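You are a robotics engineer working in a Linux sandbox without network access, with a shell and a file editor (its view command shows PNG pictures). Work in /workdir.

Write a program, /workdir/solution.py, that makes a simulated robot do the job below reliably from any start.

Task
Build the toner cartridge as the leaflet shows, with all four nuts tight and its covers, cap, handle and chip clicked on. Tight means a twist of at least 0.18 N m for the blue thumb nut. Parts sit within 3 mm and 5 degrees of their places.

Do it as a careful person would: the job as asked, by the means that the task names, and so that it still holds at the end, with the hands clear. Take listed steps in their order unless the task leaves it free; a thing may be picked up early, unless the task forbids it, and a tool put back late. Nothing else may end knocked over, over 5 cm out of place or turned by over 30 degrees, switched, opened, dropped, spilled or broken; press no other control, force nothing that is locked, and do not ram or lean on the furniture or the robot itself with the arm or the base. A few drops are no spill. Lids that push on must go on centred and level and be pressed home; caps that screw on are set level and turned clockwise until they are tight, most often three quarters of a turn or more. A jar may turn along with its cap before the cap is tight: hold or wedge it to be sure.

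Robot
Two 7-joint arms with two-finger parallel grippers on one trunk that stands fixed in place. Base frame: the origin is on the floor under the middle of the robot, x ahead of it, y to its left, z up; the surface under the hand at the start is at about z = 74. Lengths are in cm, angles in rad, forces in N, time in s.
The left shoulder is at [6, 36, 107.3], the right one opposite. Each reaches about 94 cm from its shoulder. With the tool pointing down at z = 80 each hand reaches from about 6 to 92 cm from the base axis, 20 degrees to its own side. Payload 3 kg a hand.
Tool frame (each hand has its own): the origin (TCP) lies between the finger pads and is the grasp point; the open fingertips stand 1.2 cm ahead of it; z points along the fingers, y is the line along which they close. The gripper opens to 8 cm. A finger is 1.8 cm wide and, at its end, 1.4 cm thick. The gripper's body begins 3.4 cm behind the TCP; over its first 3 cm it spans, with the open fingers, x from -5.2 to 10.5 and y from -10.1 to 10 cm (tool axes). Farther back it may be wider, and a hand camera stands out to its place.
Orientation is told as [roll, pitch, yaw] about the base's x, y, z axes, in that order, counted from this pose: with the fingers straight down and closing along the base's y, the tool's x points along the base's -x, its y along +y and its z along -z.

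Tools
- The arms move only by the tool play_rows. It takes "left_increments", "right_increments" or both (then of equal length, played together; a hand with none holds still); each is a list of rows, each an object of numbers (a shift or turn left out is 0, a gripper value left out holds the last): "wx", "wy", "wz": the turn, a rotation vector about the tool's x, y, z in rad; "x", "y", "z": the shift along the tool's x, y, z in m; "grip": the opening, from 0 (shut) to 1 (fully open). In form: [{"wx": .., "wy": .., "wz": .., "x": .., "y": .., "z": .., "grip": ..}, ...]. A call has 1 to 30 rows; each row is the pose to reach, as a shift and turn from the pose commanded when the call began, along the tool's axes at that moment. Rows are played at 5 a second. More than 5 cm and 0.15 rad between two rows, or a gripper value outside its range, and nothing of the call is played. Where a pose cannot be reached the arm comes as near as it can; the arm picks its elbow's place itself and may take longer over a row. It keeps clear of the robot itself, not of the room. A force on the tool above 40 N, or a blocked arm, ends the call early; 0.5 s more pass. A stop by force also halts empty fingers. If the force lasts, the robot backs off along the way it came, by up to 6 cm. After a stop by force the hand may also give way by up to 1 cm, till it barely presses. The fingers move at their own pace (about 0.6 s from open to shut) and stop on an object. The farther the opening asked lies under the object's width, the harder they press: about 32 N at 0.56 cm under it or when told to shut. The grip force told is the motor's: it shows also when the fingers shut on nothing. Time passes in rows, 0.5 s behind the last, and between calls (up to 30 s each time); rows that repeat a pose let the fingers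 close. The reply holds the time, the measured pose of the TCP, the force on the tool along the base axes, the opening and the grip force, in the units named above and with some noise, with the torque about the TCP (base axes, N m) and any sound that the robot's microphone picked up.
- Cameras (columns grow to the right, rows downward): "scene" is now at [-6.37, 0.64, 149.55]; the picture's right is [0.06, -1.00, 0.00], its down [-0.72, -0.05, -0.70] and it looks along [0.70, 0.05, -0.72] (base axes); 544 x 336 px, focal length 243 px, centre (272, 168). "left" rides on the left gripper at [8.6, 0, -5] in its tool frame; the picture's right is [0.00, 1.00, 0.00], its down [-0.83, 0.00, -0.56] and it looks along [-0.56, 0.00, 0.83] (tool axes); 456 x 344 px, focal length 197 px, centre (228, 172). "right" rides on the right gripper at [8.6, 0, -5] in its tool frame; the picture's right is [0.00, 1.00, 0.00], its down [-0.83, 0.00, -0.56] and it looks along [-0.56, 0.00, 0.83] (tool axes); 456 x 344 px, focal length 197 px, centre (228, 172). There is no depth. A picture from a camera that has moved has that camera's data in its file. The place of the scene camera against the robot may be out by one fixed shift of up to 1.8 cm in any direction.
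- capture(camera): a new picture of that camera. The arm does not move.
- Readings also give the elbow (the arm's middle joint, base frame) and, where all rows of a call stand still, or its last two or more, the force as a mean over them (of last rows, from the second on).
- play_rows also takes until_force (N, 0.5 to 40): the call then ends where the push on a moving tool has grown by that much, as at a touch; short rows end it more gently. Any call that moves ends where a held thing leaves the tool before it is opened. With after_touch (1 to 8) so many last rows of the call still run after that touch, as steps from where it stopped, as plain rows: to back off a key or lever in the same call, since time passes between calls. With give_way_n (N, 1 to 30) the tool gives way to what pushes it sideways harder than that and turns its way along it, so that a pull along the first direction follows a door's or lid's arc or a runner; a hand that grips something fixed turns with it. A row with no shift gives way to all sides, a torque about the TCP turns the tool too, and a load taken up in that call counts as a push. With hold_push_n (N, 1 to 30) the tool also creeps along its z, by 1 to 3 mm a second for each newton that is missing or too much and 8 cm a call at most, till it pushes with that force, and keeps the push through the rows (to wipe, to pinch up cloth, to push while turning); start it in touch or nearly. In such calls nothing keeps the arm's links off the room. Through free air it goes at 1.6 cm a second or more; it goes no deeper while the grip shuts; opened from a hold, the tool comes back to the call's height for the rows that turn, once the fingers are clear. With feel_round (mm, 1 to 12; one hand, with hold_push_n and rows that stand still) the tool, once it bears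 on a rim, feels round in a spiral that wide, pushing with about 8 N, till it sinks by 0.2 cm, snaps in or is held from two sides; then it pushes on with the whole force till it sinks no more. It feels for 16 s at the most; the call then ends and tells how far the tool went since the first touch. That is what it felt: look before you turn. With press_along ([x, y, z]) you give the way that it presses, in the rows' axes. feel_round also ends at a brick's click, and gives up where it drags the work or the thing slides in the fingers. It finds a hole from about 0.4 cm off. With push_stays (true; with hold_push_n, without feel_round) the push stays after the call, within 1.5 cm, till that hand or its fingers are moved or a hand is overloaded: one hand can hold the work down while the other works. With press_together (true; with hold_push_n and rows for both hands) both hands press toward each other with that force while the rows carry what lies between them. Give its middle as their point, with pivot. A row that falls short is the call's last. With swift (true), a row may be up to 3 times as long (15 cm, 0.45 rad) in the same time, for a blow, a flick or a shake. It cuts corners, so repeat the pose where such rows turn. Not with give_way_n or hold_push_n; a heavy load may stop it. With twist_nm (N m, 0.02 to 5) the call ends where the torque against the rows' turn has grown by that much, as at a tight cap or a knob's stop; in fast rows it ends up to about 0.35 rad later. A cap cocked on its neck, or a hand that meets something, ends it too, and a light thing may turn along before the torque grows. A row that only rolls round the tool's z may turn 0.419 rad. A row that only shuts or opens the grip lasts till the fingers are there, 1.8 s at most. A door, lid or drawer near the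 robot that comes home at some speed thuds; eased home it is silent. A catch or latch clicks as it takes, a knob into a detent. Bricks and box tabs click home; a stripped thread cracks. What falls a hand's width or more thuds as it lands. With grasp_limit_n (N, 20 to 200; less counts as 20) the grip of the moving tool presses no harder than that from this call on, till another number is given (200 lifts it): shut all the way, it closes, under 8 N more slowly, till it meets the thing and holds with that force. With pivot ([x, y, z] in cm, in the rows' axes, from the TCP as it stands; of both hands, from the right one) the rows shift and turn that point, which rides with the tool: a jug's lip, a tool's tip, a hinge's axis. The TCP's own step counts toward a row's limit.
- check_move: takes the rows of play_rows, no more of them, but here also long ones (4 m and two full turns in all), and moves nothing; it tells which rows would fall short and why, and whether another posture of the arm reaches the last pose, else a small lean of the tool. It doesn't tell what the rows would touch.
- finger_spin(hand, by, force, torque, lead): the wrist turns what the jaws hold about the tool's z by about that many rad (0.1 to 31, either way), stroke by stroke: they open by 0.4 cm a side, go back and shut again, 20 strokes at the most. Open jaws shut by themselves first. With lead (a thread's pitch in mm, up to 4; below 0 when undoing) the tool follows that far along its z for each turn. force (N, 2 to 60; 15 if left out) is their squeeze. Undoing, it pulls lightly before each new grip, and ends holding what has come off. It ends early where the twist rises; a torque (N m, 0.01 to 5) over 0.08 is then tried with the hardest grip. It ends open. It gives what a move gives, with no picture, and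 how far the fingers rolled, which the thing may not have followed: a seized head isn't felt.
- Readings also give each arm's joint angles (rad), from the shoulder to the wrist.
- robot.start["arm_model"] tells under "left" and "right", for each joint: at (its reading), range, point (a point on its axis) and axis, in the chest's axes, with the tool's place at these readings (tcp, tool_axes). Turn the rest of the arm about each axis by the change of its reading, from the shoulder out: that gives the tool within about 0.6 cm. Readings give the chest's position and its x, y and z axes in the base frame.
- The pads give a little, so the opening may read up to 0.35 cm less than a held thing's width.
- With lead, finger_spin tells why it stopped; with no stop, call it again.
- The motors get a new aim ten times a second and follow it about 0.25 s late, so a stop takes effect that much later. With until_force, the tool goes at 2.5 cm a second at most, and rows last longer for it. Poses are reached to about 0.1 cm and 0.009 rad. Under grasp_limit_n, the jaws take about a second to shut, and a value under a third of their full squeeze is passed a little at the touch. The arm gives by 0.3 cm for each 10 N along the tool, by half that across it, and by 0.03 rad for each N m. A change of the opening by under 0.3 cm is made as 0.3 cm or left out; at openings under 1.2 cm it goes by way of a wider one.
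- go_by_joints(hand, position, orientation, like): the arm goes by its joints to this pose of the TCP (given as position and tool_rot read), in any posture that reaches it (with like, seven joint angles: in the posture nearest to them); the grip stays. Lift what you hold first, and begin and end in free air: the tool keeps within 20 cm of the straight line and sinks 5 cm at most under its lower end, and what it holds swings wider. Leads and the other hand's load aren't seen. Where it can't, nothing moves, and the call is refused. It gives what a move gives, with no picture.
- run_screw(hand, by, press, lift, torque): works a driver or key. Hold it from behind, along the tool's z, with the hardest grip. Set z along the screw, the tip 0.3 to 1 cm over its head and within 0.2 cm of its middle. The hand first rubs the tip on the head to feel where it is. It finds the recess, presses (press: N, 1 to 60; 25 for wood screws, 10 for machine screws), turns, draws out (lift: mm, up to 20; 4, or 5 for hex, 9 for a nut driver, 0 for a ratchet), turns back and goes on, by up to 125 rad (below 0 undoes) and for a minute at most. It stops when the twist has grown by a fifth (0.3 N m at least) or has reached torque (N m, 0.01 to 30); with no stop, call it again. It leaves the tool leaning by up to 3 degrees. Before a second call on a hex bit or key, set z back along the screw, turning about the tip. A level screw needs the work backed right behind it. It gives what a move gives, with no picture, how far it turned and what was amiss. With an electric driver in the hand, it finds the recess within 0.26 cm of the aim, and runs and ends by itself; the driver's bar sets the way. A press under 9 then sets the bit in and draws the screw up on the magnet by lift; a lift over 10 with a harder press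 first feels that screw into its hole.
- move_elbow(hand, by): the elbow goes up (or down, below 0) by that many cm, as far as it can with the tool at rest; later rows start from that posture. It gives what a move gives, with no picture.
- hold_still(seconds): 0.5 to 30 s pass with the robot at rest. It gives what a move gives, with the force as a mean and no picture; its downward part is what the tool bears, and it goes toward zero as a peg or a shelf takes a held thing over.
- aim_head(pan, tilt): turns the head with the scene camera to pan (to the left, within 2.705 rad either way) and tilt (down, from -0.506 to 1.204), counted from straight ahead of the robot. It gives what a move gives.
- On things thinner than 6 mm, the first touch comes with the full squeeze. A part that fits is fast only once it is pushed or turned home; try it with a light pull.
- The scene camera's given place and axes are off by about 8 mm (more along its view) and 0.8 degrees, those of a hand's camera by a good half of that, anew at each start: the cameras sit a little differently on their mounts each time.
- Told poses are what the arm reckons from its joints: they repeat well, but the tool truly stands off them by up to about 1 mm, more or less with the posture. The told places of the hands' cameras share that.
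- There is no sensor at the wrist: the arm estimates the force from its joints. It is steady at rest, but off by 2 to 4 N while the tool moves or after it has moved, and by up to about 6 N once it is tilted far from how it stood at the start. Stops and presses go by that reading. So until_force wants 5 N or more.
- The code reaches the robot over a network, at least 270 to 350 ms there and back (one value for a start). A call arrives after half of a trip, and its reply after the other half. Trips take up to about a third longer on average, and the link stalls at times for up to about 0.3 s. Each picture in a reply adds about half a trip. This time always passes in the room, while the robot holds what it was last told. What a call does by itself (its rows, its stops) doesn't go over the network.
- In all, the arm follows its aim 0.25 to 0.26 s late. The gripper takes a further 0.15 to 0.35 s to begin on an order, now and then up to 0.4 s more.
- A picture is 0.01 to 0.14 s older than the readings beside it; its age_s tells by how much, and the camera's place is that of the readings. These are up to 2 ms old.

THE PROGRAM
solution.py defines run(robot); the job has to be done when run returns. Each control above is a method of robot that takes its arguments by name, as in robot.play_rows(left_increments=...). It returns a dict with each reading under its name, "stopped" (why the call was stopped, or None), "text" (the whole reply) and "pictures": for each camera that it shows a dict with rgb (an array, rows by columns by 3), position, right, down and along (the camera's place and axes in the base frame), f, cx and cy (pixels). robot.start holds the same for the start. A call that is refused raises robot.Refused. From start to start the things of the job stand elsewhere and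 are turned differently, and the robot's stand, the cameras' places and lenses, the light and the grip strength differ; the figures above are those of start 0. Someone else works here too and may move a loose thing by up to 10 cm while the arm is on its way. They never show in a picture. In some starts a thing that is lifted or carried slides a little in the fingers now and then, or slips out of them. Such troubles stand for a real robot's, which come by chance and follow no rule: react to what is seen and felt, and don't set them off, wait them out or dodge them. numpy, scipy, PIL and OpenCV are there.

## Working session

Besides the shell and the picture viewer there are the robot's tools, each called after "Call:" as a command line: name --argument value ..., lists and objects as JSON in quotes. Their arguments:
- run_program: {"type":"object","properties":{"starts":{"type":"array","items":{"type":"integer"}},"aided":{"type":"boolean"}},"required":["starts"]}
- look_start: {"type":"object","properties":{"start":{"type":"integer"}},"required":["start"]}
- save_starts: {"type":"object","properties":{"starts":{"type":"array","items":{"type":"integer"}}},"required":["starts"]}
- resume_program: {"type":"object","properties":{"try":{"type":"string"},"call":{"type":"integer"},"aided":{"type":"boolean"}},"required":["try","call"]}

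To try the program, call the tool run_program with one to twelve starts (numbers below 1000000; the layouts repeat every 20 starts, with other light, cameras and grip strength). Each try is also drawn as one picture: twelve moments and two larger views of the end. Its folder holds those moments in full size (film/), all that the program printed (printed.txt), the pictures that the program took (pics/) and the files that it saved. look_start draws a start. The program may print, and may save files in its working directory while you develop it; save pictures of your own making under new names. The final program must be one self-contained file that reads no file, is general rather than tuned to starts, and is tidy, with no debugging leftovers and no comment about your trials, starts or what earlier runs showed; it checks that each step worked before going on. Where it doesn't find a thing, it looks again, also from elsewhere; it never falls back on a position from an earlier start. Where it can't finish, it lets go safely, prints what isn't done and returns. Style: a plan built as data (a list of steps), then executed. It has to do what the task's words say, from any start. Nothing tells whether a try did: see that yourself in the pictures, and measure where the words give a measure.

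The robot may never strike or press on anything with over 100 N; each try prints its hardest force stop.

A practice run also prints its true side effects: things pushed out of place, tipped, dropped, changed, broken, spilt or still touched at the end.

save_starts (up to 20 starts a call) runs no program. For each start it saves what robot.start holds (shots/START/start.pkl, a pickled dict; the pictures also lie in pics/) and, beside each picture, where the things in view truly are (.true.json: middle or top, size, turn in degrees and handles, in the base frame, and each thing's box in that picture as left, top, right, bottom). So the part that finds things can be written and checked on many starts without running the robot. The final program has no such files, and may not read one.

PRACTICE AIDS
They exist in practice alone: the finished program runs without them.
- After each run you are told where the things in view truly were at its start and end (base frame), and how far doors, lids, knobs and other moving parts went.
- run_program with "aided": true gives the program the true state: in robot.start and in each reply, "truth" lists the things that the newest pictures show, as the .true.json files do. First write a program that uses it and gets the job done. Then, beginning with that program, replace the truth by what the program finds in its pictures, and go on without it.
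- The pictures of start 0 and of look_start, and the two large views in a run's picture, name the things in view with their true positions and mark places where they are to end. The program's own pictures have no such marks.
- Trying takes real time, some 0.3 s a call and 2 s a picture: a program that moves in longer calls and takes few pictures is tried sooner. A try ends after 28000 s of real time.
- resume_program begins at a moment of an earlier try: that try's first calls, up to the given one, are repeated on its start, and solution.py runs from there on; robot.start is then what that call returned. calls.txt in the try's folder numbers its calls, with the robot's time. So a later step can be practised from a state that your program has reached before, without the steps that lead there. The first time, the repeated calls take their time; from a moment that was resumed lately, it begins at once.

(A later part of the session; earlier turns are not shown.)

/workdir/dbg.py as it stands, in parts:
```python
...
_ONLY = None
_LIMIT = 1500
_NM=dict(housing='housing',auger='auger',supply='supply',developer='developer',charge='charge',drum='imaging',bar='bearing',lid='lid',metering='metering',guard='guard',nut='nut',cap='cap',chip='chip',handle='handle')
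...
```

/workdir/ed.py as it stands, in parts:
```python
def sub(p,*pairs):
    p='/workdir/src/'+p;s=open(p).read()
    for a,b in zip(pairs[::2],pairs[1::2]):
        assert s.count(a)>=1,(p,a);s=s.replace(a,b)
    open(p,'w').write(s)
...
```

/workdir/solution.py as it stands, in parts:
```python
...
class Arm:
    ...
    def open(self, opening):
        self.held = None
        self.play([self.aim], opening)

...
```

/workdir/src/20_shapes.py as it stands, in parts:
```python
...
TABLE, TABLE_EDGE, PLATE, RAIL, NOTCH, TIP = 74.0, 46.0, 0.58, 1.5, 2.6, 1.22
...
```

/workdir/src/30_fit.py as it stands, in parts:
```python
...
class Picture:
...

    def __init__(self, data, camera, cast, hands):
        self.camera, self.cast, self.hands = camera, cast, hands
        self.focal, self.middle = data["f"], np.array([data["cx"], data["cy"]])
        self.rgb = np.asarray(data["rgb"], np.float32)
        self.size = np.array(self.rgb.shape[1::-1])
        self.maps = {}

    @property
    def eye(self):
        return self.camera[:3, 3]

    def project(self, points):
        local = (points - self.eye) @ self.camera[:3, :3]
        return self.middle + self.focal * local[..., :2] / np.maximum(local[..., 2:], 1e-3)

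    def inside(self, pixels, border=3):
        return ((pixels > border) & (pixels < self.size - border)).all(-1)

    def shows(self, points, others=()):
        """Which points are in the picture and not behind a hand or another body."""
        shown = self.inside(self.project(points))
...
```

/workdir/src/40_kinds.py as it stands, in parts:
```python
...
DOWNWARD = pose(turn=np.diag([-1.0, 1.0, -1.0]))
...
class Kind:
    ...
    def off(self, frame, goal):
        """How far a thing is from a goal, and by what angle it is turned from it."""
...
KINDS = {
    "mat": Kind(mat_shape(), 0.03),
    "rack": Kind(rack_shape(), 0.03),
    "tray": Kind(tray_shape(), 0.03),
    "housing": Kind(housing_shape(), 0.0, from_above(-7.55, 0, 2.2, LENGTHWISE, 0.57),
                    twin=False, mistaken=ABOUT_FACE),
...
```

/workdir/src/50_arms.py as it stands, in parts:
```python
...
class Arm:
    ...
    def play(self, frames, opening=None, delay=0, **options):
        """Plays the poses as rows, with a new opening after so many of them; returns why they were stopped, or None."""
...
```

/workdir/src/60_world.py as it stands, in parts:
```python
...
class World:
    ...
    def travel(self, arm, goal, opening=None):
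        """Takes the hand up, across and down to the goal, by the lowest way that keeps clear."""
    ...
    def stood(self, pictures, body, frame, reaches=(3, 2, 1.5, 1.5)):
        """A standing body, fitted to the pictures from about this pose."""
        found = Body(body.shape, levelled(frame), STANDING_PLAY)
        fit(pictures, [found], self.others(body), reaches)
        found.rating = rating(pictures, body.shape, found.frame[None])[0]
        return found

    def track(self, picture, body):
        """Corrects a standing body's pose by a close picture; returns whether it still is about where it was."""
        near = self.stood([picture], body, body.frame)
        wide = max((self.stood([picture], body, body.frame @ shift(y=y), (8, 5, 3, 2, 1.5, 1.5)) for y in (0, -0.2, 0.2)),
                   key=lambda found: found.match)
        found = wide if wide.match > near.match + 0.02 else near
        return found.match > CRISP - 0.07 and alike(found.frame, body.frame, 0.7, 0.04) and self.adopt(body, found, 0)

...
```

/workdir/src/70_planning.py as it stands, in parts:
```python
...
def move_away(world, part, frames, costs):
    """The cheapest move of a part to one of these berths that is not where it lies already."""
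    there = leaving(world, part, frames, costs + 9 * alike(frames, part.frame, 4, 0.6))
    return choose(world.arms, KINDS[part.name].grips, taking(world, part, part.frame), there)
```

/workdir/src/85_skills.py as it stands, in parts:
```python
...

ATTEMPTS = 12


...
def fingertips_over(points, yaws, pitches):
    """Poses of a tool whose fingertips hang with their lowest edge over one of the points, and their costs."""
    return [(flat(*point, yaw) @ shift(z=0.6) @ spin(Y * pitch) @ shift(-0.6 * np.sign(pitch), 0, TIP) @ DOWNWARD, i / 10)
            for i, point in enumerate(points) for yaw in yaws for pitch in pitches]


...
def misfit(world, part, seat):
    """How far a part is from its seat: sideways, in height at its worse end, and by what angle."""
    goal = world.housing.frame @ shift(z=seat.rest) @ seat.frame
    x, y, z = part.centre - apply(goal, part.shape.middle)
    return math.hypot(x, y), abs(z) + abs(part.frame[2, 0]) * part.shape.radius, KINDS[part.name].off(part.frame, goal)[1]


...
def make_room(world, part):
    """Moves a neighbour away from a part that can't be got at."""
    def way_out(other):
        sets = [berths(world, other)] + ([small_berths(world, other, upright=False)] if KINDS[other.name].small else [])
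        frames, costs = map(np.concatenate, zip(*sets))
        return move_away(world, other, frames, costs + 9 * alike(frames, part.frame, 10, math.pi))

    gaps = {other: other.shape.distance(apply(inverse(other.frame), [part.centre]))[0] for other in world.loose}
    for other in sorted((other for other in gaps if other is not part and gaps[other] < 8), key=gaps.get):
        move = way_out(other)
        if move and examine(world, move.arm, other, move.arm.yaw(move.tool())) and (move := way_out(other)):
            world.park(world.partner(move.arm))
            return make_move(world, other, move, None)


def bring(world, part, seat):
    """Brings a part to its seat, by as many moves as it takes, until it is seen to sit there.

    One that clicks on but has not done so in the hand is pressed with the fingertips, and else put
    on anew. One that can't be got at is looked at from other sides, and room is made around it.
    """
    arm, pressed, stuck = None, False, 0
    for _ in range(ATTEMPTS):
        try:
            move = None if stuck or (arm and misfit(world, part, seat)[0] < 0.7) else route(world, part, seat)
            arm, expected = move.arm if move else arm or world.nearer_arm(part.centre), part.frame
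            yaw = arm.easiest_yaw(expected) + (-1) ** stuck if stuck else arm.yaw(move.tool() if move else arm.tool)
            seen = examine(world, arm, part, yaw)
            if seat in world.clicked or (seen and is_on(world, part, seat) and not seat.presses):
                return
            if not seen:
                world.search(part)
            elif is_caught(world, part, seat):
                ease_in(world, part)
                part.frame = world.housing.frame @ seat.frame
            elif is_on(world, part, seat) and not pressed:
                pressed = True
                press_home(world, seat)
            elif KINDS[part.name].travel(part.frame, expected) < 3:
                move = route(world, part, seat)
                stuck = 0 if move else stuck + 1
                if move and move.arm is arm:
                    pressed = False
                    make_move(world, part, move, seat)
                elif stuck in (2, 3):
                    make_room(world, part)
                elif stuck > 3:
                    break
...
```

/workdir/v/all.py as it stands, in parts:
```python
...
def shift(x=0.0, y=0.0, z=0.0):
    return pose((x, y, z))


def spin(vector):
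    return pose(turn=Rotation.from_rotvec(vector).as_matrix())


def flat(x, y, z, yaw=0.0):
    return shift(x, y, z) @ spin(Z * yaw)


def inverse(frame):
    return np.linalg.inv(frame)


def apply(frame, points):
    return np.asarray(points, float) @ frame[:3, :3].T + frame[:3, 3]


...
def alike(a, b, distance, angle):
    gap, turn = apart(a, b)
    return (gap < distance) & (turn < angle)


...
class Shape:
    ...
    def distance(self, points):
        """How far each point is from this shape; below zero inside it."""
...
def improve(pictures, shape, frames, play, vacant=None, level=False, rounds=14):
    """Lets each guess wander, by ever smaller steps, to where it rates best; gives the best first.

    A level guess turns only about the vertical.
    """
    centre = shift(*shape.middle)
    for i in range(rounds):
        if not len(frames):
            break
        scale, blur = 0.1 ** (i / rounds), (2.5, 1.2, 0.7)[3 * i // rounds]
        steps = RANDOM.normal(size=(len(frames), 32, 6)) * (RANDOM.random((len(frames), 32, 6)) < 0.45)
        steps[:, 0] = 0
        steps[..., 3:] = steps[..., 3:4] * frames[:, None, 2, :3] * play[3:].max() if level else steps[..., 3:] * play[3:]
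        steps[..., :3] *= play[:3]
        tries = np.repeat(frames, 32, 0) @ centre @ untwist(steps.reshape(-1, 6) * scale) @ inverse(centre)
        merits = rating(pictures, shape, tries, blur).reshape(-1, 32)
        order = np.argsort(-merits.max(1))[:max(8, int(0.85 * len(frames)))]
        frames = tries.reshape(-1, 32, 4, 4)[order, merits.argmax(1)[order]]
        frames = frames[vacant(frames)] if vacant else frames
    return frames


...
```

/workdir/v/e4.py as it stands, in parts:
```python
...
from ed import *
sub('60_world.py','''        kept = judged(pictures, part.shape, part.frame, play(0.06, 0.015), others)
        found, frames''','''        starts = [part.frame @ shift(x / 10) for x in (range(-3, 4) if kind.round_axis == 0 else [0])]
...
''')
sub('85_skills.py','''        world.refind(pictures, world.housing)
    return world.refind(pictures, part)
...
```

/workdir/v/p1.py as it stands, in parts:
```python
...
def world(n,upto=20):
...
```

```bash
cd /workdir && cat > v/e10.py <<'E'
from ed import *
sub('45_search','''        steps[..., 3:] = steps[..., 3:4] * frames[:, None, 2, :3] * play[3:].max() if level else steps[..., 3:] * play[3:]
        steps[..., :3] *= play[:3]
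''','''        upright = steps[..., 3:4] * frames[:, None, 2, :3] * play[3:].max()
        steps = np.concatenate([steps[..., :3] * play[:3], upright if level else steps[..., 3:] * play[3:]], -1)
''')
sub('60_world','''        wide = max((self.stood([picture], body, body.frame @ shift(y=y), (8, 5, 3, 2, 1.5, 1.5)) for y in (0, -0.2, 0.2)),
                   key=lambda found: found.match)
''','''        starts = [body.frame @ shift(y=y) for y in (0, -0.2, 0.2)]
        wide = max((self.stood([picture], body, start, (8, 5, 3, 2, 1.5, 1.5)) for start in starts),
                   key=lambda found: found.match)
''','''    @property
    def housing(self):''','''    @property
    def clock(self):
        return self.left.news["clock"]

    @property
    def housing(self):''')
sub('85_skills','''    return [(flat(*point, yaw) @ shift(z=0.6) @ spin(Y * pitch) @ shift(-0.6 * np.sign(pitch), 0, TIP) @ DOWNWARD, i / 10)
            for i, point in enumerate(points) for yaw in yaws for pitch in pitches]
''','''    leans = [shift(z=0.6) @ spin(Y * pitch) @ shift(-0.6 * np.sign(pitch), 0, TIP) @ DOWNWARD for pitch in pitches]
    return [(flat(*point, yaw) @ lean, i / 10) for i, point in enumerate(points) for yaw in yaws for lean in leans]
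''','''    return math.hypot(x, y), abs(z) + abs(part.frame[2, 0]) * part.shape.radius, KINDS[part.name].off(part.frame, goal)[1]
''','''    height = abs(z) + abs(part.frame[2, 0]) * part.shape.radius
    return math.hypot(x, y), height, KINDS[part.name].off(part.frame, goal)[1]
''','ATTEMPTS = 12\n','ATTEMPTS, PATIENCE = 12, 240\n',
'''    """Moves a neighbour away from a part that can't be got at."""''','''    """Moves a neighbour away from a part that can't be got at, though not onto the housing."""''',
'''        return move_away(world, other, frames, costs + 9 * alike(frames, part.frame, 10, math.pi))
''','''        clear = world.housing.shape.distance(apply(inverse(world.housing.frame), frames[:, :3, 3])) > 4
        return move_away(world, other, frames[clear], (costs + 9 * alike(frames, part.frame, 10, math.pi))[clear])
''','''    arm, pressed, stuck = None, False, 0
''','''    arm, pressed, stuck, end = None, False, 0, world.clock + PATIENCE
''','''            elif KINDS[part.name].travel(part.frame, expected) < 3:
''','''            elif world.clock > end:
                break
            elif KINDS[part.name].travel(part.frame, expected) < 3:
''')
E
cat ed.py; PYTHONPATH=. python3 v/e10.py; cat only.sh; cat src/30_fit.py
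```

```text
def sub(p,*pairs):
    p='/workdir/src/'+p;s=open(p).read()
    for a,b in zip(pairs[::2],pairs[1::2]):
        assert s.count(a)>=1,(p,a);s=s.replace(a,b)
    open(p,'w').write(s)
def cut(p,a,b,new):
    p='/workdir/src/'+p;s=open(p).read();i=s.index(a);j=s.index(b,i+1) if b else len(s)
    open(p,'w').write(s[:i]+new+s[j:])
#!/bin/bash
# only.sh "<expr of x,y -> steps>" [extra debug file]
cd /workdir; sed "s/^_ONLY = None/_ONLY = lambda x,y: $1/" dbg.py > v/dbg_o.py; python3 build.py v/dbg_o.py $2


# ---------------------------------------------------------------- fitting shapes to pictures

def tints(rgb):
    """log red / green, log blue / green and log brightness of each pixel."""
    logs = np.log(cv2.GaussianBlur(np.asarray(rgb, np.float32), (0, 0), 0.7) + 8)
    return np.stack([logs[..., 0] - logs[..., 1], logs[..., 2] - logs[..., 1], logs.mean(-1)], -1)


def colour_cast(rgb):
    """How far a camera's colours are off, judged by the slate-blue plates beside the wooden table."""
    slate, wood = np.array([-0.06, 0.038, 4.77]), np.array([0.18, -0.28])
    values = tints(rgb).reshape(-1, 3)
    values = values[values[:, 2] > 4.2]
    counts = np.histogram2d(values[:, 0], values[:, 1], 160, [(-0.8, 0.8)] * 2)[0]
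    casts = grid(*[np.arange(-0.22, 0.225, 0.01)] * 2)
    support = [ndimage.gaussian_filter(counts, blur)[tuple(((casts + tint + 0.8) * 100).astype(int).T)]
               for tint, blur in ((slate[:2], 1.5), (wood, 4))]
    plates = np.linalg.norm(values[:, :2] - slate[:2] - casts[np.argmax(support[0] * support[1])], axis=1) < 0.04
    return np.median(values[plates], axis=0) - slate if plates.any() else np.zeros(3)


class Picture:
    """A picture, the pose of its camera (right, down, along), and the hands (shape, pose) in front of it."""

    def __init__(self, data, camera, cast, hands):
        self.camera, self.cast, self.hands = camera, cast, hands
        self.focal, self.middle = data["f"], np.array([data["cx"], data["cy"]])
        self.rgb = np.asarray(data["rgb"], np.float32)
        self.size = np.array(self.rgb.shape[1::-1])
        self.maps = {}

    @property
    def eye(self):
        return self.camera[:3, 3]

    def project(self, points):
        local = (points - self.eye) @ self.camera[:3, :3]
        return self.middle + self.focal * local[..., :2] / np.maximum(local[..., 2:], 1e-3)

    def inside(self, pixels, border=3):
        return ((pixels > border) & (pixels < self.size - border)).all(-1)

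    def shows(self, points, others=()):
        """Which points are in the picture and not behind a hand or another body."""
        shown = self.inside(self.project(points))
        for shape, frame in self.hands + list(others):
            back = inverse(frame)
            shown[shown] = ~shape.hides(apply(back, self.eye), apply(back, points[shown]), 0.08)
        return shown

    def sample(self, pixels, image=None):
        """Values of the picture, or of an image of its size, at these pixels."""
        image = self.rgb if image is None else image
        spots = pixels.reshape(-1, 2).astype(np.float32) - 0.5
        padded = np.resize(spots, (-(-max(len(spots), 1) // 512) * 512, 2)).reshape(-1, 512, 2)
        values = cv2.remap(image, padded, None, cv2.INTER_LINEAR, borderMode=cv2.BORDER_REPLICATE)
        return values.reshape((-1,) + image.shape[2:])[:len(spots)].reshape(pixels.shape[:-1] + image.shape[2:])

    def evidence(self, blur):
        """For each pixel, spread by blur: how like each paint it is, the doubled angle of the edge
        there (two values), and whether it is free of the hands."""
        if not self.maps:
            tint = tints(self.rgb) - np.float32(self.cast)
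            maps = []
            for a, b, stray, darkest, lightest in PALETTE.values():
                way, off = np.float32(b) - np.float32(a), tint[..., :2] - np.float32(a)
                off -= np.clip(off @ way / (way @ way), 0, 1)[..., None] * way
                shade = np.maximum(np.maximum(darkest - tint[..., 2], tint[..., 2] - lightest), 0)
                maps.append(1 / (1 + ((off ** 2).sum(-1) / (1.5 * stray) ** 2 + (shade / 0.15) ** 2) ** 2))
            smooth = cv2.GaussianBlur(np.sqrt(self.rgb + 10), (0, 0), 0.8)
            gx, gy = (cv2.Sobel(smooth, cv2.CV_32F, *order) / 8 for order in ((1, 0), (0, 1)))
            xx, yy, xy = (gx * gx).sum(2), (gy * gy).sum(2), (gx * gy).sum(2)
            maps += [(xx - yy) / (xx + yy + 0.15), 2 * xy / (xx + yy + 0.15)]
            self.maps[0] = np.stack(maps, -1).astype(np.float32)
        if blur not in self.maps:
            free = np.zeros(self.rgb.shape[:2], np.float32)
            free[2:-2, 2:-2] = 1
            for shape, frame in self.hands:
                for box in shape.boxes:
                    corners = apply(frame, grid(*box.T))
                    if ((corners - self.eye) @ self.camera[:3, 2] > 1).all():
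                        cv2.fillConvexPoly(free, cv2.convexHull(self.project(corners).astype(np.int32)), 0)
            spread = cv2.GaussianBlur(self.maps[0], (0, 0), blur)
            spread[..., -2:] *= math.hypot(1, blur / 1.5)
            self.maps[blur] = np.dstack([spread, free])
        return self.maps[blur]

    def rate(self, shape, frames, blur=0.7, skip=1):
        """How well the shape at each of the poses explains the picture, and how much of it is in view."""
        maps = self.evidence(blur).reshape(-1, len(PAINTS) + 3)
        local = (inverse(self.camera) @ frames).astype(np.float32)
        turns, places = local[:, :3, :3].transpose(0, 2, 1), local[:, None, :3, 3]
        eyes = -(turns @ places.transpose(0, 2, 1))[..., 0] - shape.middle
        used, index = np.unique((eyes @ DIRECTIONS.T).argmax(1), return_inverse=True)
        sketch = np.array([shape.sketch(direction)[::skip] for direction in used])[index]

        def spots(points):
            seen = points @ turns + places
            flat_part = seen[..., :2] / np.maximum(seen[..., 2:], 1)
            pixels = np.clip(flat_part * self.focal + np.float32(self.middle), 0, self.size - 1).astype(int)
            return pixels[..., 1] * self.size[0] + pixels[..., 0], flat_part

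        (skin, _), (edge, rays), (halo, _) = spots(sketch[..., :3]), spots(sketch[..., 4:7]), spots(sketch[..., 10:])
        ways = sketch[..., 7:10] @ turns
        dx, dy = np.moveaxis(unit(ways[..., :2] - rays * ways[..., 2:]), -1, 0)
        along_edge = np.maximum(maps[edge, -3] * (dy * dy - dx * dx) - maps[edge, -2] * 2 * dx * dy, -0.2)
        merit = ((maps[skin, sketch[..., 3].astype(int)] - 0.3) * maps[skin, -1]
                 + (0.1 - 0.6 * maps[halo, PAINTS.index(shape.paint)]) * maps[halo, -1]
                 + (along_edge - 0.2) * maps[edge, -1])
        return merit.mean(1), maps[skin, -1].mean(1)

    def edges_of(self, shape, frame, others=()):
        """The edge points of a body that should show, their pixels and the normals there."""
        eye = apply(inverse(frame), self.eye)
        points, tangents = shape.edges(eye)
        keep = self.inside(self.project(apply(frame, points)))
        keep[keep] = ~shape.hides(eye, points[keep])
        keep[keep] = self.shows(apply(frame, points[keep]), others)
        return self.traced(apply(frame, points[keep]), tangents[keep] @ frame[:3, :3].T)

    def traced(self, points, tangents):
        """The edge points that are not seen end on, their pixels and the normals there."""
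        across = np.linalg.norm(np.cross(unit(points - self.eye), tangents), axis=1) > 0.25
        points, tangents = points[across], tangents[across]
        pixels = self.project(points)
        return points, pixels, unit(self.project(points + 0.01 * tangents) - pixels)[:, ::-1] * [1, -1]

    def nearest_edges(self, pixels, normals, reach):
        """For each pixel, how far along its normal the likeliest edge lies, and its strength."""
        steps = np.arange(-reach - 1.0, reach + 1.01, 0.5)
        spots = pixels[:, None] + normals[:, None] * steps[:, None]
        sideways = (normals[:, ::-1] * [1, -1])[:, None]
        profile = sum(self.sample(spots + sideways * side) for side in (-0.8, 0, 0.8)) / 3
        slope = np.linalg.norm(ndimage.gaussian_filter1d(profile, 1.0, axis=1, order=1), axis=2) * 2
        left, centre, right = slope[:, :-2], slope[:, 1:-1], slope[:, 2:]
        peak = (centre > left) & (centre >= right) & (centre > 0.2 * slope.max(1, keepdims=True))
        merit = peak * np.sqrt(centre) * np.exp(-(steps[1:-1] / reach) ** 2)
        rows, best = np.arange(len(pixels)), merit.argmax(1)
        a, b, c = left[rows, best], centre[rows, best], right[rows, best]
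        offset = steps[1:-1][best] + 0.25 * (a - c) / np.minimum(a - 2 * b + c, -1e-6)
        found = merit[rows, best] > 0
        return np.where(found, offset, reach), b * found


@dataclass(eq=False)
class Body:
    """A shape at a pose. play: how far a fit may shift and turn it along its own axes."""
    shape: Shape
    frame: np.ndarray
    play: tuple = (1e-4,) * 6
    name: str = ""
    match: float = 0.0
    rating: float = 0.0

    @property
    def centre(self):
        return apply(self.frame, self.shape.middle)

    @property
    def merit(self):
        return self.match + self.rating


def fit(pictures, bodies, others=(), reaches=(3, 2, 1.5, 1.5), camera_play=(1e-5,) * 6, marks=None):
    """Moves the bodies until their edges lie on those in the pictures.

    Sets each body's match, the share of its edges that lie on one in the picture; edges that fall
    together there count once. With some play the camera is corrected too, and that correction is
    returned; marks are edges fixed to its hand.
    """
    weights = 1 / np.concatenate([body.play for body in bodies] + [camera_play]) ** 2
    state = np.zeros(len(weights))
    frames, cameras = [body.frame for body in bodies], [picture.camera for picture in pictures]
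    for reach in reaches:
        found = []
        for picture, i in itertools.product(pictures, range(-1 if marks else 0, len(bodies))):
            if i < 0:
                frame = picture.hands[0][1]
                edges = picture.traced(apply(frame, marks.lines[:, :3]), marks.lines[:, 3:] @ frame[:3, :3].T)
            else:
                frame, rest = bodies[i].frame, [(b.shape, b.frame) for b in bodies if b is not bodies[i]]
                edges = picture.edges_of(bodies[i].shape, frame, rest + list(others))
            points, pixels, normals = edges
            error, strength = picture.nearest_edges(pixels, normals, reach)
            local = (points - picture.eye) @ picture.camera[:3, :3]
            pull = np.c_[normals, -(normals * local[:, :2]).sum(1) / local[:, 2]] * picture.focal / local[:, 2:]
            row = np.zeros((len(points), len(state)))
            row[:, -6:] = -np.c_[pull, np.cross(local, pull)]
            if i >= 0:
                pull = pull @ picture.camera[:3, :3].T @ frame[:3, :3]
                row[:, 6 * i:6 * i + 6] = np.c_[pull, np.cross(apply(inverse(frame), points), pull)]
            crowd = cKDTree(pixels).query_ball_point(pixels, 0.12 * picture.focal / local[:, 2], return_length=True)
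            found.append((row, error, strength, 1 / np.maximum(crowd, 1), np.full(len(points), i)))
        rows, errors, strengths, shares, owners = map(np.concatenate, zip(*found))
        trust = strengths ** 2 / (strengths ** 2 + 8.0 ** 2)
        step = np.zeros(len(state))
        for scale in (0.6, 0.4, 0.3, 0.3):
            weight = trust / (1 + ((errors - rows @ step) / (scale * reach)) ** 2) ** 2
            normal = rows.T @ (rows * weight[:, None]) + np.diag(weights)
            step = np.linalg.solve(normal, rows.T @ (weight * errors) - weights * state)
        state += step
        for i, body in enumerate(bodies):
            body.frame = frames[i] @ untwist(state[6 * i:6 * i + 6])
        for picture, camera in zip(pictures, cameras):
            picture.camera = camera @ untwist(state[-6:])
    on_edge = shares * (strengths > 4) * np.exp(-((errors - rows @ step) / 0.9) ** 2)
    for i, body in enumerate(bodies):
        body.match = float(on_edge[owners == i].sum() / max(shares[owners == i].sum(), 12))
    return untwist(state[-6:])Traceback (most recent call last):
  File "/workdir/v/e10.py", line 2, in <module>
    sub('45_search','''        steps[..., 3:] = steps[..., 3:4] * frames[:, None, 2, :3] * play[3:].max() if level else steps[..., 3:] * play[3:]
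    ~~~^^^^^^^^^^^^^^^^^^^^^^^^^^^^^^^^^^^^^^^^^^^^^^^^^^^^^^^^^^^^^^^^^^^^^^^^^^^^^^^^^^^^^^^^^^^^^^^^^^^^^^^^^^^^^^^^^^^^^^^^^^^^^^^^^^^^^^^^^^
            steps[..., :3] *= play[:3]
            ^^^^^^^^^^^^^^^^^^^^^^^^^^
    ''','''        upright = steps[..., 3:4] * frames[:, None, 2, :3] * play[3:].max()
    ^^^^^^^^^^^^^^^^^^^^^^^^^^^^^^^^^^^^^^^^^^^^^^^^^^^^^^^^^^^^^^^^^^^^^^^^^^^^^^^^^^
            steps = np.concatenate([steps[..., :3] * play[:3], upright if level else steps[..., 3:] * play[3:]], -1)
            ^^^^^^^^^^^^^^^^^^^^^^^^^^^^^^^^^^^^^^^^^^^^^^^^^^^^^^^^^^^^^^^^^^^^^^^^^^^^^^^^^^^^^^^^^^^^^^^^^^^^^^^^
    ''')
    ^^^^
  File "/workdir/ed.py", line 2, in sub
    p='/workdir/src/'+p;s=open(p).read()
                          ~~~~^^^
FileNotFoundError: [Errno 2] No such file or directory: '/workdir/src/45_search'
```

```bash
cd /workdir && sed -i -E "s/sub\('([0-9]+_[a-z]+)'/sub('\1.py'/" v/e10.py && PYTHONPATH=. python3 v/e10.py && awk 'length>120 {print FILENAME": "FNR": "length}' src/*.py; sed -i 's/^_LIMIT = 1500/_LIMIT = 1250/' dbg.py; ./only.sh "tuple(i for i in range(23) if i not in (15,16,17,18))"; python3 -c "import ast;ast.parse(open('solution.py').read())"; head -30 dry.py
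```

```text
2377 lines
# kinematic dry run on surveyed worlds
from dev import *
import dev, traceback
class Fake:
    class Refused(Exception): pass
    def __init__(s,n):
        s.start=load(f'shots/{n%20}/start.pkl');s.t=0;s.calls=0;s.looks=0;s.width=None
        s.st={k:v for k,v in s.start.items() if k.startswith(('left_','right_'))}
    def play_rows(s,**k):
        h='left' if 'left_increments' in k else 'right';rows=k[h+'_increments'];T=toolpose(s.st,h);assert 1<=len(rows)<=30
        prev=np.zeros(6)
        for r in rows:
            v=np.array([r.get(q,0) for q in('x','y','z','wx','wy','wz')])
            d,a=apart(untwist(prev),untwist(v));roll=np.abs((v-prev)[3:5]).max()<1e-9
            if d>.05 or a>(.419 if roll else .15): raise s.Refused(f'row {d} {a}')
            s.t+=max(.2,d*100/2.5) if 'until_force' in k else .2;prev=v
            if 'grip' in r: s.st[h+'_opening']=r['grip']*8 if r['grip']>0 else (s.width or 0.1)-.1
        T=T@untwist(prev*np.repeat((100,1),3));s.st[h+'_position']=T[:3,3];s.st[h+'_tool_rot']=Rotation.from_matrix(T[:3,:3]@np.diag([-1.,1,-1])).as_euler('xyz')
        s.t+=.85;s.calls+=1
        return dict(s.st,stopped=None)
    def finger_spin(s,**k): s.t+=8;s.st[k['hand']+'_opening']=3.3;return dict(s.st,stopped='torque asked for',text='')
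def dry(n,verbose=False):
    r=Fake(n);w=World(r)
    for name,f in load(f'v/world{n}.pkl'):
        b=Body(leaflet_shape() if name=='leaflet' else KINDS[name].shape,f,name=name)
        if name in STANDING+('leaflet',): w.standing[name]=b
        else: w.loose.append(b)
    def look(arm): r.looks+=1;r.t+=.6
    w.look=look;w.refind=lambda p,b:True;w.check_hold=lambda p,a,**k:None;w.track=lambda p,b:True
    G=dev.__dict__;T,L,S,R=G0['take'],G0['let_go'],G0['screw_down'],G0['route'];note=[]
```

Call:
run_program --starts '[62,64,65,66,67,73,76,79]' --aided true

```text
start 62: the program ran to its end; ended at 868 s after 478 calls; force stops 0; side effects: none; picture: runs/030_start62/film.png
truly, at the start (base frame, cm): cartridge housing middle [72.4, 12.3, 76.9], turned -99.0 degrees; toner auger middle [64.3, 56.2, 76.6], turned -1.0 degrees; supply roller middle [64.2, 51.0, 76.6], turned -1.0 degrees; developer roller middle [64.1, 45.8, 76.6], turned -1.0 degrees; imaging drum middle [64.0, 40.4, 76.6], turned -1.0 degrees; charge roller middle [63.9, 35.2, 76.6], turned -1.0 degrees; metering bar middle [64.0, -25.2, 75.8], turned -7.0 degrees; bearing bar middle [55.4, -29.9, 75.9], turned -97.0 degrees; bearing bar middle [71.3, -31.7, 75.9], turned -97.0 degrees; hopper lid middle [65.8, -10.1, 76.3], turned -7.0 degrees; drum guard middle [64.9, -17.9, 76.5], turned -7.0 degrees; blue thumb nut middle [54.0, 24.9, 75.3], turned 35.0 degrees; blue thumb nut middle [49.6, 1.6, 75.3], turned 84.0 degrees; blue thumb nut middle [55.6, 16.3, 75.3], turned -5.0 degrees; blue thumb nut middle [56.1, 1.8, 75.3], turned 27.0 degrees; filler cap middle [48.2, 6.3, 75.1], turned 44.0 degrees
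truly, at the end (base frame, cm): cartridge housing middle [71.5, 12.2, 76.9], turned -100.0 degrees; developer roller middle [73.8, 11.8, 76.4], turned -100.0 degrees; imaging drum middle [76.1, 11.4, 76.2], turned 80.0 degrees; metering bar middle [71.2, 12.3, 77.9], turned -100.0 degrees; bearing bar middle [70.4, -1.1, 78.2], turned -100.0 degrees; bearing bar middle [74.8, 25.1, 78.2], turned -99.0 degrees; hopper lid middle [67.0, 12.9, 78.0], turned -100.0 degrees; drum guard middle [77.4, 11.2, 78.6], turned -100.0 degrees; blue thumb nut middle [72.2, 25.5, 79.9], turned 32.0 degrees; blue thumb nut middle [67.8, -0.7, 79.9], turned 99.0 degrees; blue thumb nut middle [71.2, 18.5, 79.5], turned 3.0 degrees; blue thumb nut middle [69.1, 6.3, 79.5], turned -57.0 degrees; filler cap middle [65.6, 4.2, 78.8], turned 35.0 degrees; carrying handle middle [67.1, 12.9, 79.4], turned -100.0 degrees; counter chip middle [65.3, 22.9, 76.3], turned 80.0 degrees; roller board middle [64.1, 45.8, 75.4], turned -91.0 degrees
END 862.1 []

start 64: the program ran to its end; ended at 795 s after 445 calls; force stops 0; side effects: none; picture: runs/030_start64/film.png
truly, at the start (base frame, cm): cartridge housing middle [71.0, 5.9, 76.9], turned -93.0 degrees; toner auger middle [66.6, 46.4, 76.6], turned 1.0 degrees; supply roller middle [66.7, 41.2, 76.6], turned 1.0 degrees; developer roller middle [66.8, 36.0, 76.6], turned 1.0 degrees; imaging drum middle [66.9, 30.6, 76.6], turned 1.0 degrees; charge roller middle [67.0, 25.4, 76.6], turned 1.0 degrees; metering bar middle [64.6, -35.1, 75.8], turned -2.0 degrees; bearing bar middle [56.4, -40.4, 75.9], turned -92.0 degrees; bearing bar middle [72.4, -40.9, 75.9], turned -92.0 degrees; hopper lid middle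 [65.0, -19.8, 76.3], turned -2.0 degrees; drum guard middle [64.8, -27.7, 76.5], turned -2.0 degrees; blue thumb nut middle [48.3, -9.9, 75.1], turned -21.0 degrees; blue thumb nut middle [54.4, -2.8, 75.3], turned -12.0 degrees; blue thumb nut middle [57.4, 6.7, 75.3], turned -90.0 degrees; blue thumb nut middle [55.9, -8.2, 75.3], turned -139.0 degrees; filler cap middle [50.1, -4.9, 75.3], turned -95.0 degrees
truly, at the end (base frame, cm): cartridge housing middle [70.6, 5.7, 76.9], turned -92.0 degrees; developer roller middle [72.9, 5.7, 76.4], turned 88.0 degrees; imaging drum middle [75.2, 5.7, 76.2], turned 88.0 degrees; metering bar middle [70.3, 5.8, 77.9], turned -92.0 degrees; bearing bar middle [71.3, -7.5, 78.2], turned -92.0 degrees; bearing bar middle [72.1, 19.0, 78.2], turned -92.0 degrees; hopper lid middle [66.0, 5.9, 78.0], turned -92.0 degrees; drum guard middle [76.6, 5.5, 78.6], turned -92.0 degrees; blue thumb nut middle [69.5, 19.1, 79.9], turned 150.0 degrees; blue thumb nut middle [69.5, 12.0, 79.5], turned -8.0 degrees; blue thumb nut middle [69.1, -0.4, 79.5], turned -168.0 degrees; blue thumb nut middle [68.6, -7.5, 79.9], turned -138.0 degrees; filler cap middle [65.9, -2.9, 78.8], turned -97.0 degrees; carrying handle middle [66.2, 5.9, 79.4], turned -92.0 degrees; counter chip middle [63.0, 15.5, 76.3], turned 87.0 degrees; roller board middle [66.8, 36.0, 75.4], turned -89.0 degrees
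END 788.4 []

start 65: the program ran to its end; ended at 974 s after 536 calls; force stops 0; side effects: none; picture: runs/030_start65/film.png
truly, at the start (base frame, cm): cartridge housing middle [72.1, 6.4, 76.9], turned -97.0 degrees; toner auger middle [63.2, 51.3, 76.6], turned 3.0 degrees; supply roller middle [63.5, 46.1, 76.6], turned 3.0 degrees; developer roller middle [63.7, 40.9, 76.6], turned 3.0 degrees; imaging drum middle [64.0, 35.5, 76.6], turned 3.0 degrees; charge roller middle [64.3, 30.3, 76.6], turned 3.0 degrees; metering bar middle [66.5, -30.5, 75.8], turned -3.0 degrees; bearing bar middle [58.2, -35.6, 75.9], turned -93.0 degrees; bearing bar middle [74.2, -36.6, 75.9], turned -93.0 degrees; hopper lid middle [67.4, -15.3, 76.3], turned -3.0 degrees; drum guard middle [67.0, -23.2, 76.5], turned -3.0 degrees; blue thumb nut middle [56.3, 24.7, 75.3], turned 8.0 degrees; blue thumb nut middle [57.4, 5.7, 75.3], turned -90.0 degrees; blue thumb nut middle [52.0, 23.3, 75.1], turned -143.0 degrees; blue thumb nut middle [55.0, -6.1, 75.0], turned 83.0 degrees; filler cap middle [51.8, 0.9, 75.3], turned -130.0 degrees
truly, at the end (base frame, cm): cartridge housing middle [72.6, 6.5, 76.9], turned -97.0 degrees; developer roller middle [74.8, 6.3, 76.4], turned 83.0 degrees; imaging drum middle [77.2, 6.0, 76.2], turned -97.0 degrees; metering bar middle [72.2, 6.6, 77.9], turned -97.0 degrees; bearing bar middle [72.1, -6.8, 78.2], turned -97.0 degrees; bearing bar middle [75.3, 19.6, 78.2], turned -97.0 degrees; hopper lid middle [68.0, 7.1, 78.0], turned -97.0 degrees; drum guard middle [78.5, 5.8, 78.6], turned -97.0 degrees; blue thumb nut middle [69.5, -6.5, 79.9], turned 154.0 degrees; blue thumb nut middle [70.5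, 0.5, 79.5], turned -159.0 degrees; blue thumb nut middle [72.0, 12.8, 79.5], turned -32.0 degrees; blue thumb nut middle [72.6, 19.9, 79.9], turned -149.0 degrees; filler cap middle [67.1, -1.7, 78.8], turned -131.0 degrees; carrying handle middle [68.2, 7.1, 79.4], turned -97.0 degrees; counter chip middle [65.8, 16.9, 76.4], turned 84.0 degrees; roller board middle [63.7, 40.8, 75.4], turned -87.0 degrees
  the developer slipped out of the fingers
END 967.4 []

start 66: the program ran to its end; ended at 1265 s after 684 calls; force stops 0; side effects: none; picture: runs/030_start66/film.png
truly, at the start (base frame, cm): cartridge housing middle [73.6, 3.8, 76.9], turned -85.0 degrees; toner auger middle [64.9, 45.1, 76.6], turned 0.0 degrees; supply roller middle [64.9, 39.9, 76.6], turned 0.0 degrees; developer roller middle [64.9, 34.7, 76.6], turned 0.0 degrees; imaging drum middle [64.9, 29.3, 76.6], turned 0.0 degrees; charge roller middle [64.9, 24.1, 76.6], turned 0.0 degrees; metering bar middle [64.9, -32.5, 75.8], turned 0.0 degrees; bearing bar middle [56.9, -38.1, 75.9], turned -90.0 degrees; bearing bar middle [72.9, -38.1, 75.9], turned -90.0 degrees; hopper lid middle [64.9, -17.2, 76.3], turned 0.0 degrees; drum guard middle [64.9, -25.1, 76.5], turned 0.0 degrees; blue thumb nut middle [55.5, 11.6, 75.3], turned -162.0 degrees; blue thumb nut middle [60.8, 1.0, 75.0], turned -96.0 degrees; blue thumb nut middle [57.4, 6.7, 75.3], turned -90.0 degrees; blue thumb nut middle [53.8, -11.0, 75.0], turned 64.0 degrees; filler cap middle [50.1, -4.4, 75.3], turned -179.0 degrees
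truly, at the end (base frame, cm): cartridge housing middle [72.9, 4.4, 76.9], turned -84.0 degrees; supply roller middle [73.3, 4.4, 76.0], turned -84.0 degrees; developer roller middle [75.1, 4.5, 76.4], turned -84.0 degrees; imaging drum middle [77.5, 4.9, 76.2], turned -84.0 degrees; metering bar middle [72.6, 4.4, 77.9], turned -84.0 degrees; bearing bar middle [72.6, 17.7, 78.2], turned -84.0 degrees; bearing bar middle [75.5, -8.7, 78.2], turned -84.0 degrees; hopper lid middle [68.3, 3.9, 78.0], turned -84.0 degrees; drum guard middle [79.1, 5.1, 79.0], turned -85.0 degrees; blue thumb nut middle [70.9, 10.4, 79.5], turned -165.0 degrees; blue thumb nut middle [72.2, -1.9, 79.5], turned -110.0 degrees; blue thumb nut middle [72.8, -9.0, 79.9], turned -86.0 degrees; blue thumb nut middle [69.9, 17.4, 79.9], turned 159.0 degrees; filler cap middle [50.1, -4.4, 75.3], turned -179.0 degrees; carrying handle middle [51.5, 2.1, 75.4], turned -52.0 degrees; counter chip middle [50.6, 11.5, 75.2], turned -57.0 degrees
  the bar can't be mounted as it is held
  the fingers met something on their way to the bar
  the fingers met something on their way to the guard
Could not click on the drum guard: the guard could not be brought to its place.
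OVER TIME

start 67: the program ran to its end; ended at 848 s after 477 calls; force stops 0; side effects: none; picture: runs/030_start67/film.png
truly, at the start (base frame, cm): cartridge housing middle [73.4, 2.0, 76.9], turned -88.0 degrees; toner auger middle [64.2, 45.7, 76.6], turned 1.0 degrees; supply roller middle [64.3, 40.5, 76.6], turned 1.0 degrees; developer roller middle [64.4, 35.3, 76.6], turned 1.0 degrees; imaging drum middle [64.5, 29.9, 76.6], turned 1.0 degrees; charge roller middle [64.6, 24.7, 76.6], turned 1.0 degrees; metering bar middle [64.6, -33.3, 75.8], turned -3.0 degrees; bearing bar middle [56.3, -38.5, 75.9], turned -93.0 degrees; bearing bar middle [72.3, -39.3, 75.9], turned -93.0 degrees; hopper lid middle [65.3, -18.1, 76.3], turned -3.0 degrees; drum guard middle [64.9, -26.0, 76.5], turned -3.0 degrees; blue thumb nut middle [54.3, 11.3, 75.3], turned 20.0 degrees; blue thumb nut middle [58.8, 3.8, 75.3], turned 46.0 degrees; blue thumb nut middle [53.3, 6.7, 75.3], turned 57.0 degrees; blue thumb nut middle [48.0, 6.7, 75.0], turned -20.0 degrees; filler cap middle [51.6, -6.3, 75.3], turned -90.0 degrees
truly, at the end (base frame, cm): cartridge housing middle [71.7, 2.1, 76.9], turned -90.0 degrees; developer roller middle [74.0, 2.1, 76.4], turned 90.0 degrees; imaging drum middle [76.3, 2.2, 76.2], turned 90.0 degrees; metering bar middle [71.4, 2.1, 77.9], turned -90.0 degrees; bearing bar middle [72.9, -11.1, 78.2], turned -90.0 degrees; bearing bar middle [72.8, 15.5, 78.2], turned -90.0 degrees; hopper lid middle [67.1, 2.1, 78.0], turned -90.0 degrees; drum guard middle [77.7, 2.1, 78.6], turned -90.0 degrees; blue thumb nut middle [70.3, 8.3, 79.5], turned 6.0 degrees; blue thumb nut middle [70.4, -4.1, 79.5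], turned -37.0 degrees; blue thumb nut middle [70.2, -11.2, 79.9], turned 25.0 degrees; blue thumb nut middle [70.1, 15.4, 79.9], turned 161.0 degrees; filler cap middle [67.3, -6.7, 78.8], turned -84.0 degrees; carrying handle middle [67.3, 2.1, 79.4], turned -90.0 degrees; counter chip middle [63.7, 11.6, 76.4], turned -89.0 degrees; roller board middle [64.4, 35.3, 75.4], turned -89.0 degrees
END 842.0 []

start 73: the program ran to its end; ended at 766 s after 453 calls; force stops 0; side effects: none; picture: runs/030_start73/film.png
truly, at the start (base frame, cm): cartridge housing middle [73.2, 4.3, 76.9], turned -97.0 degrees; toner auger middle [64.2, 46.3, 76.6], turned 4.0 degrees; supply roller middle [64.6, 41.1, 76.6], turned 4.0 degrees; developer roller middle [65.0, 36.0, 76.6], turned 4.0 degrees; imaging drum middle [65.4, 30.6, 76.6], turned 4.0 degrees; charge roller middle [65.8, 25.4, 76.6], turned 4.0 degrees; metering bar middle [64.9, -32.5, 75.8], turned 0.0 degrees; bearing bar middle [56.9, -38.1, 75.9], turned -90.0 degrees; bearing bar middle [72.9, -38.1, 75.9], turned -90.0 degrees; hopper lid middle [64.9, -17.2, 76.3], turned 0.0 degrees; drum guard middle [62.8, -24.5, 76.5], turned 179.0 degrees; blue thumb nut middle [55.7, 17.6, 75.3], turned -38.0 degrees; blue thumb nut middle [52.7, -3.2, 75.3], turned -152.0 degrees; blue thumb nut middle [57.4, 6.7, 75.3], turned -90.0 degrees; blue thumb nut middle [57.4, -5.3, 75.3], turned -90.0 degrees; filler cap middle [52.3, -9.8, 75.3], turned 166.0 degrees
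truly, at the end (base frame, cm): cartridge housing middle [71.3, 4.5, 76.9], turned -96.0 degrees; developer roller middle [73.5, 4.2, 76.4], turned 84.0 degrees; imaging drum middle [75.9, 4.1, 76.2], turned 84.0 degrees; charge roller middle [77.8, 3.8, 76.8], turned 84.0 degrees; metering bar middle [71.0, 4.5, 77.9], turned -96.0 degrees; bearing bar middle [71.0, -8.8, 78.2], turned -96.0 degrees; bearing bar middle [73.8, 17.6, 78.2], turned -96.0 degrees; hopper lid middle [66.7, 5.0, 78.0], turned -96.0 degrees; drum guard middle [77.2, 3.8, 78.6], turned -96.0 degrees; blue thumb nut middle [71.1, 17.9, 79.9], turned -33.0 degrees; blue thumb nut middle [68.3, -8.6, 79.9], turned -127.0 degrees; blue thumb nut middle [70.6, 10.8, 79.5], turned -78.0 degrees; blue thumb nut middle [69.3, -1.5, 79.5], turned -157.0 degrees; filler cap middle [65.9, -3.8, 78.8], turned 176.0 degrees; carrying handle middle [66.8, 4.9, 79.4], turned -96.0 degrees; roller board middle [65.0, 36.0, 75.4], turned -86.0 degrees
END 759.8 []

start 76: the program ran to its end; ended at 868 s after 472 calls; force stops 0; side effects: none; picture: runs/030_start76/film.png
truly, at the start (base frame, cm): cartridge housing middle [74.5, -1.5, 76.9], turned -88.0 degrees; toner auger middle [64.7, 41.0, 76.6], turned -1.0 degrees; supply roller middle [64.6, 35.8, 76.6], turned -1.0 degrees; developer roller middle [64.6, 30.6, 76.6], turned -1.0 degrees; imaging drum middle [64.5, 25.2, 76.6], turned -1.0 degrees; charge roller middle [64.4, 20.0, 76.6], turned -1.0 degrees; metering bar middle [62.9, -38.5, 75.8], turned -2.0 degrees; bearing bar middle [54.8, -43.9, 75.9], turned -92.0 degrees; bearing bar middle [70.8, -44.3, 75.9], turned -92.0 degrees; hopper lid middle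 [63.3, -23.3, 76.3], turned -2.0 degrees; drum guard middle [63.1, -31.2, 76.5], turned -2.0 degrees; blue thumb nut middle [56.7, 8.7, 75.3], turned -89.0 degrees; blue thumb nut middle [46.3, 4.9, 75.3], turned 99.0 degrees; blue thumb nut middle [55.3, 1.3, 75.3], turned 57.0 degrees; blue thumb nut middle [47.8, -11.0, 75.0], turned -164.0 degrees; filler cap middle [53.4, -14.3, 75.3], turned 106.0 degrees
truly, at the end (base frame, cm): cartridge housing middle [71.1, -1.7, 76.9], turned -89.0 degrees; developer roller middle [73.4, -1.7, 76.4], turned 91.0 degrees; imaging drum middle [75.7, -1.6, 76.2], turned 91.0 degrees; charge roller middle [77.7, -1.6, 76.8], turned 91.0 degrees; metering bar middle [70.8, -1.6, 77.9], turned -89.0 degrees; bearing bar middle [72.5, -14.9, 78.2], turned -89.0 degrees; bearing bar middle [71.9, 11.7, 78.2], turned -89.0 degrees; hopper lid middle [66.5, -1.8, 78.1], turned -89.0 degrees; drum guard middle [77.1, -1.6, 78.6], turned -89.0 degrees; blue thumb nut middle [69.8, -15.0, 79.9], turned -82.0 degrees; blue thumb nut middle [69.6, 4.5, 79.5], turned 73.0 degrees; blue thumb nut middle [69.3, 11.6, 79.9], turned 179.0 degrees; filler cap middle [66.9, -10.6, 78.9], turned 100.0 degrees; carrying handle middle [66.7, -1.8, 79.5], turned -89.0 degrees; counter chip middle [63.0, 7.6, 76.4], turned -90.0 degrees; cover board middle [63.1, -33.3, 74.7], turned -92.0 degrees
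  the lid slipped out of the fingers
END 861.5 []

start 79: the program ran to its end; ended at 885 s after 490 calls; force stops 0; side effects: none; picture: runs/030_start79/film.png
truly, at the start (base frame, cm): cartridge housing middle [71.8, 0.6, 76.9], turned -92.0 degrees; toner auger middle [66.6, 46.4, 76.6], turned -1.0 degrees; supply roller middle [66.5, 41.2, 76.6], turned -1.0 degrees; developer roller middle [66.5, 36.0, 76.6], turned -1.0 degrees; imaging drum middle [66.4, 30.6, 76.6], turned -1.0 degrees; charge roller middle [66.3, 25.4, 76.6], turned -1.0 degrees; metering bar middle [66.0, -34.9, 75.8], turned -3.0 degrees; bearing bar middle [57.6, -40.0, 75.9], turned -93.0 degrees; bearing bar middle [73.6, -40.9, 75.9], turned -93.0 degrees; hopper lid middle [66.8, -19.6, 76.3], turned -3.0 degrees; drum guard middle [66.4, -27.5, 76.5], turned -3.0 degrees; blue thumb nut middle [57.4, 12.7, 75.3], turned -90.0 degrees; blue thumb nut middle [56.3, -4.0, 75.3], turned -171.0 degrees; blue thumb nut middle [57.4, 6.7, 75.3], turned -90.0 degrees; blue thumb nut middle [53.1, -9.9, 75.3], turned 77.0 degrees; filler cap middle [48.2, -8.9, 75.1], turned 144.0 degrees
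truly, at the end (base frame, cm): cartridge housing middle [72.3, 1.3, 76.9], turned -93.0 degrees; developer roller middle [74.5, 1.1, 76.4], turned 87.0 degrees; imaging drum middle [76.9, 1.1, 76.2], turned 87.0 degrees; metering bar middle [71.9, 1.2, 77.9], turned -93.0 degrees; bearing bar middle [72.7, -12.1, 78.2], turned -93.0 degrees; bearing bar middle [74.0, 14.5, 78.2], turned -93.0 degrees; hopper lid middle [67.7, 1.5, 78.0], turned -93.0 degrees; drum guard middle [78.3, 1.0, 78.6], turned -93.0 degrees; blue thumb nut middle [71.3, 14.6, 79.9], turned -96.0 degrees; blue thumb nut middle [70.6, -4.9, 79.5], turned 118.0 degrees; blue thumb nut middle [71.2, 7.5, 79.5], turned -85.0 degrees; blue thumb nut middle [70.1, -11.9, 79.9], turned 71.0 degrees; filler cap middle [67.4, -7.3, 78.8], turned 155.0 degrees; carrying handle middle [67.8, 1.5, 79.4], turned -93.0 degrees; counter chip middle [64.7, 11.1, 76.4], turned -92.0 degrees; roller board middle [66.5, 35.9, 75.4], turned -91.0 degrees
  the fingers did not close on the nut
END 878.5 []
```

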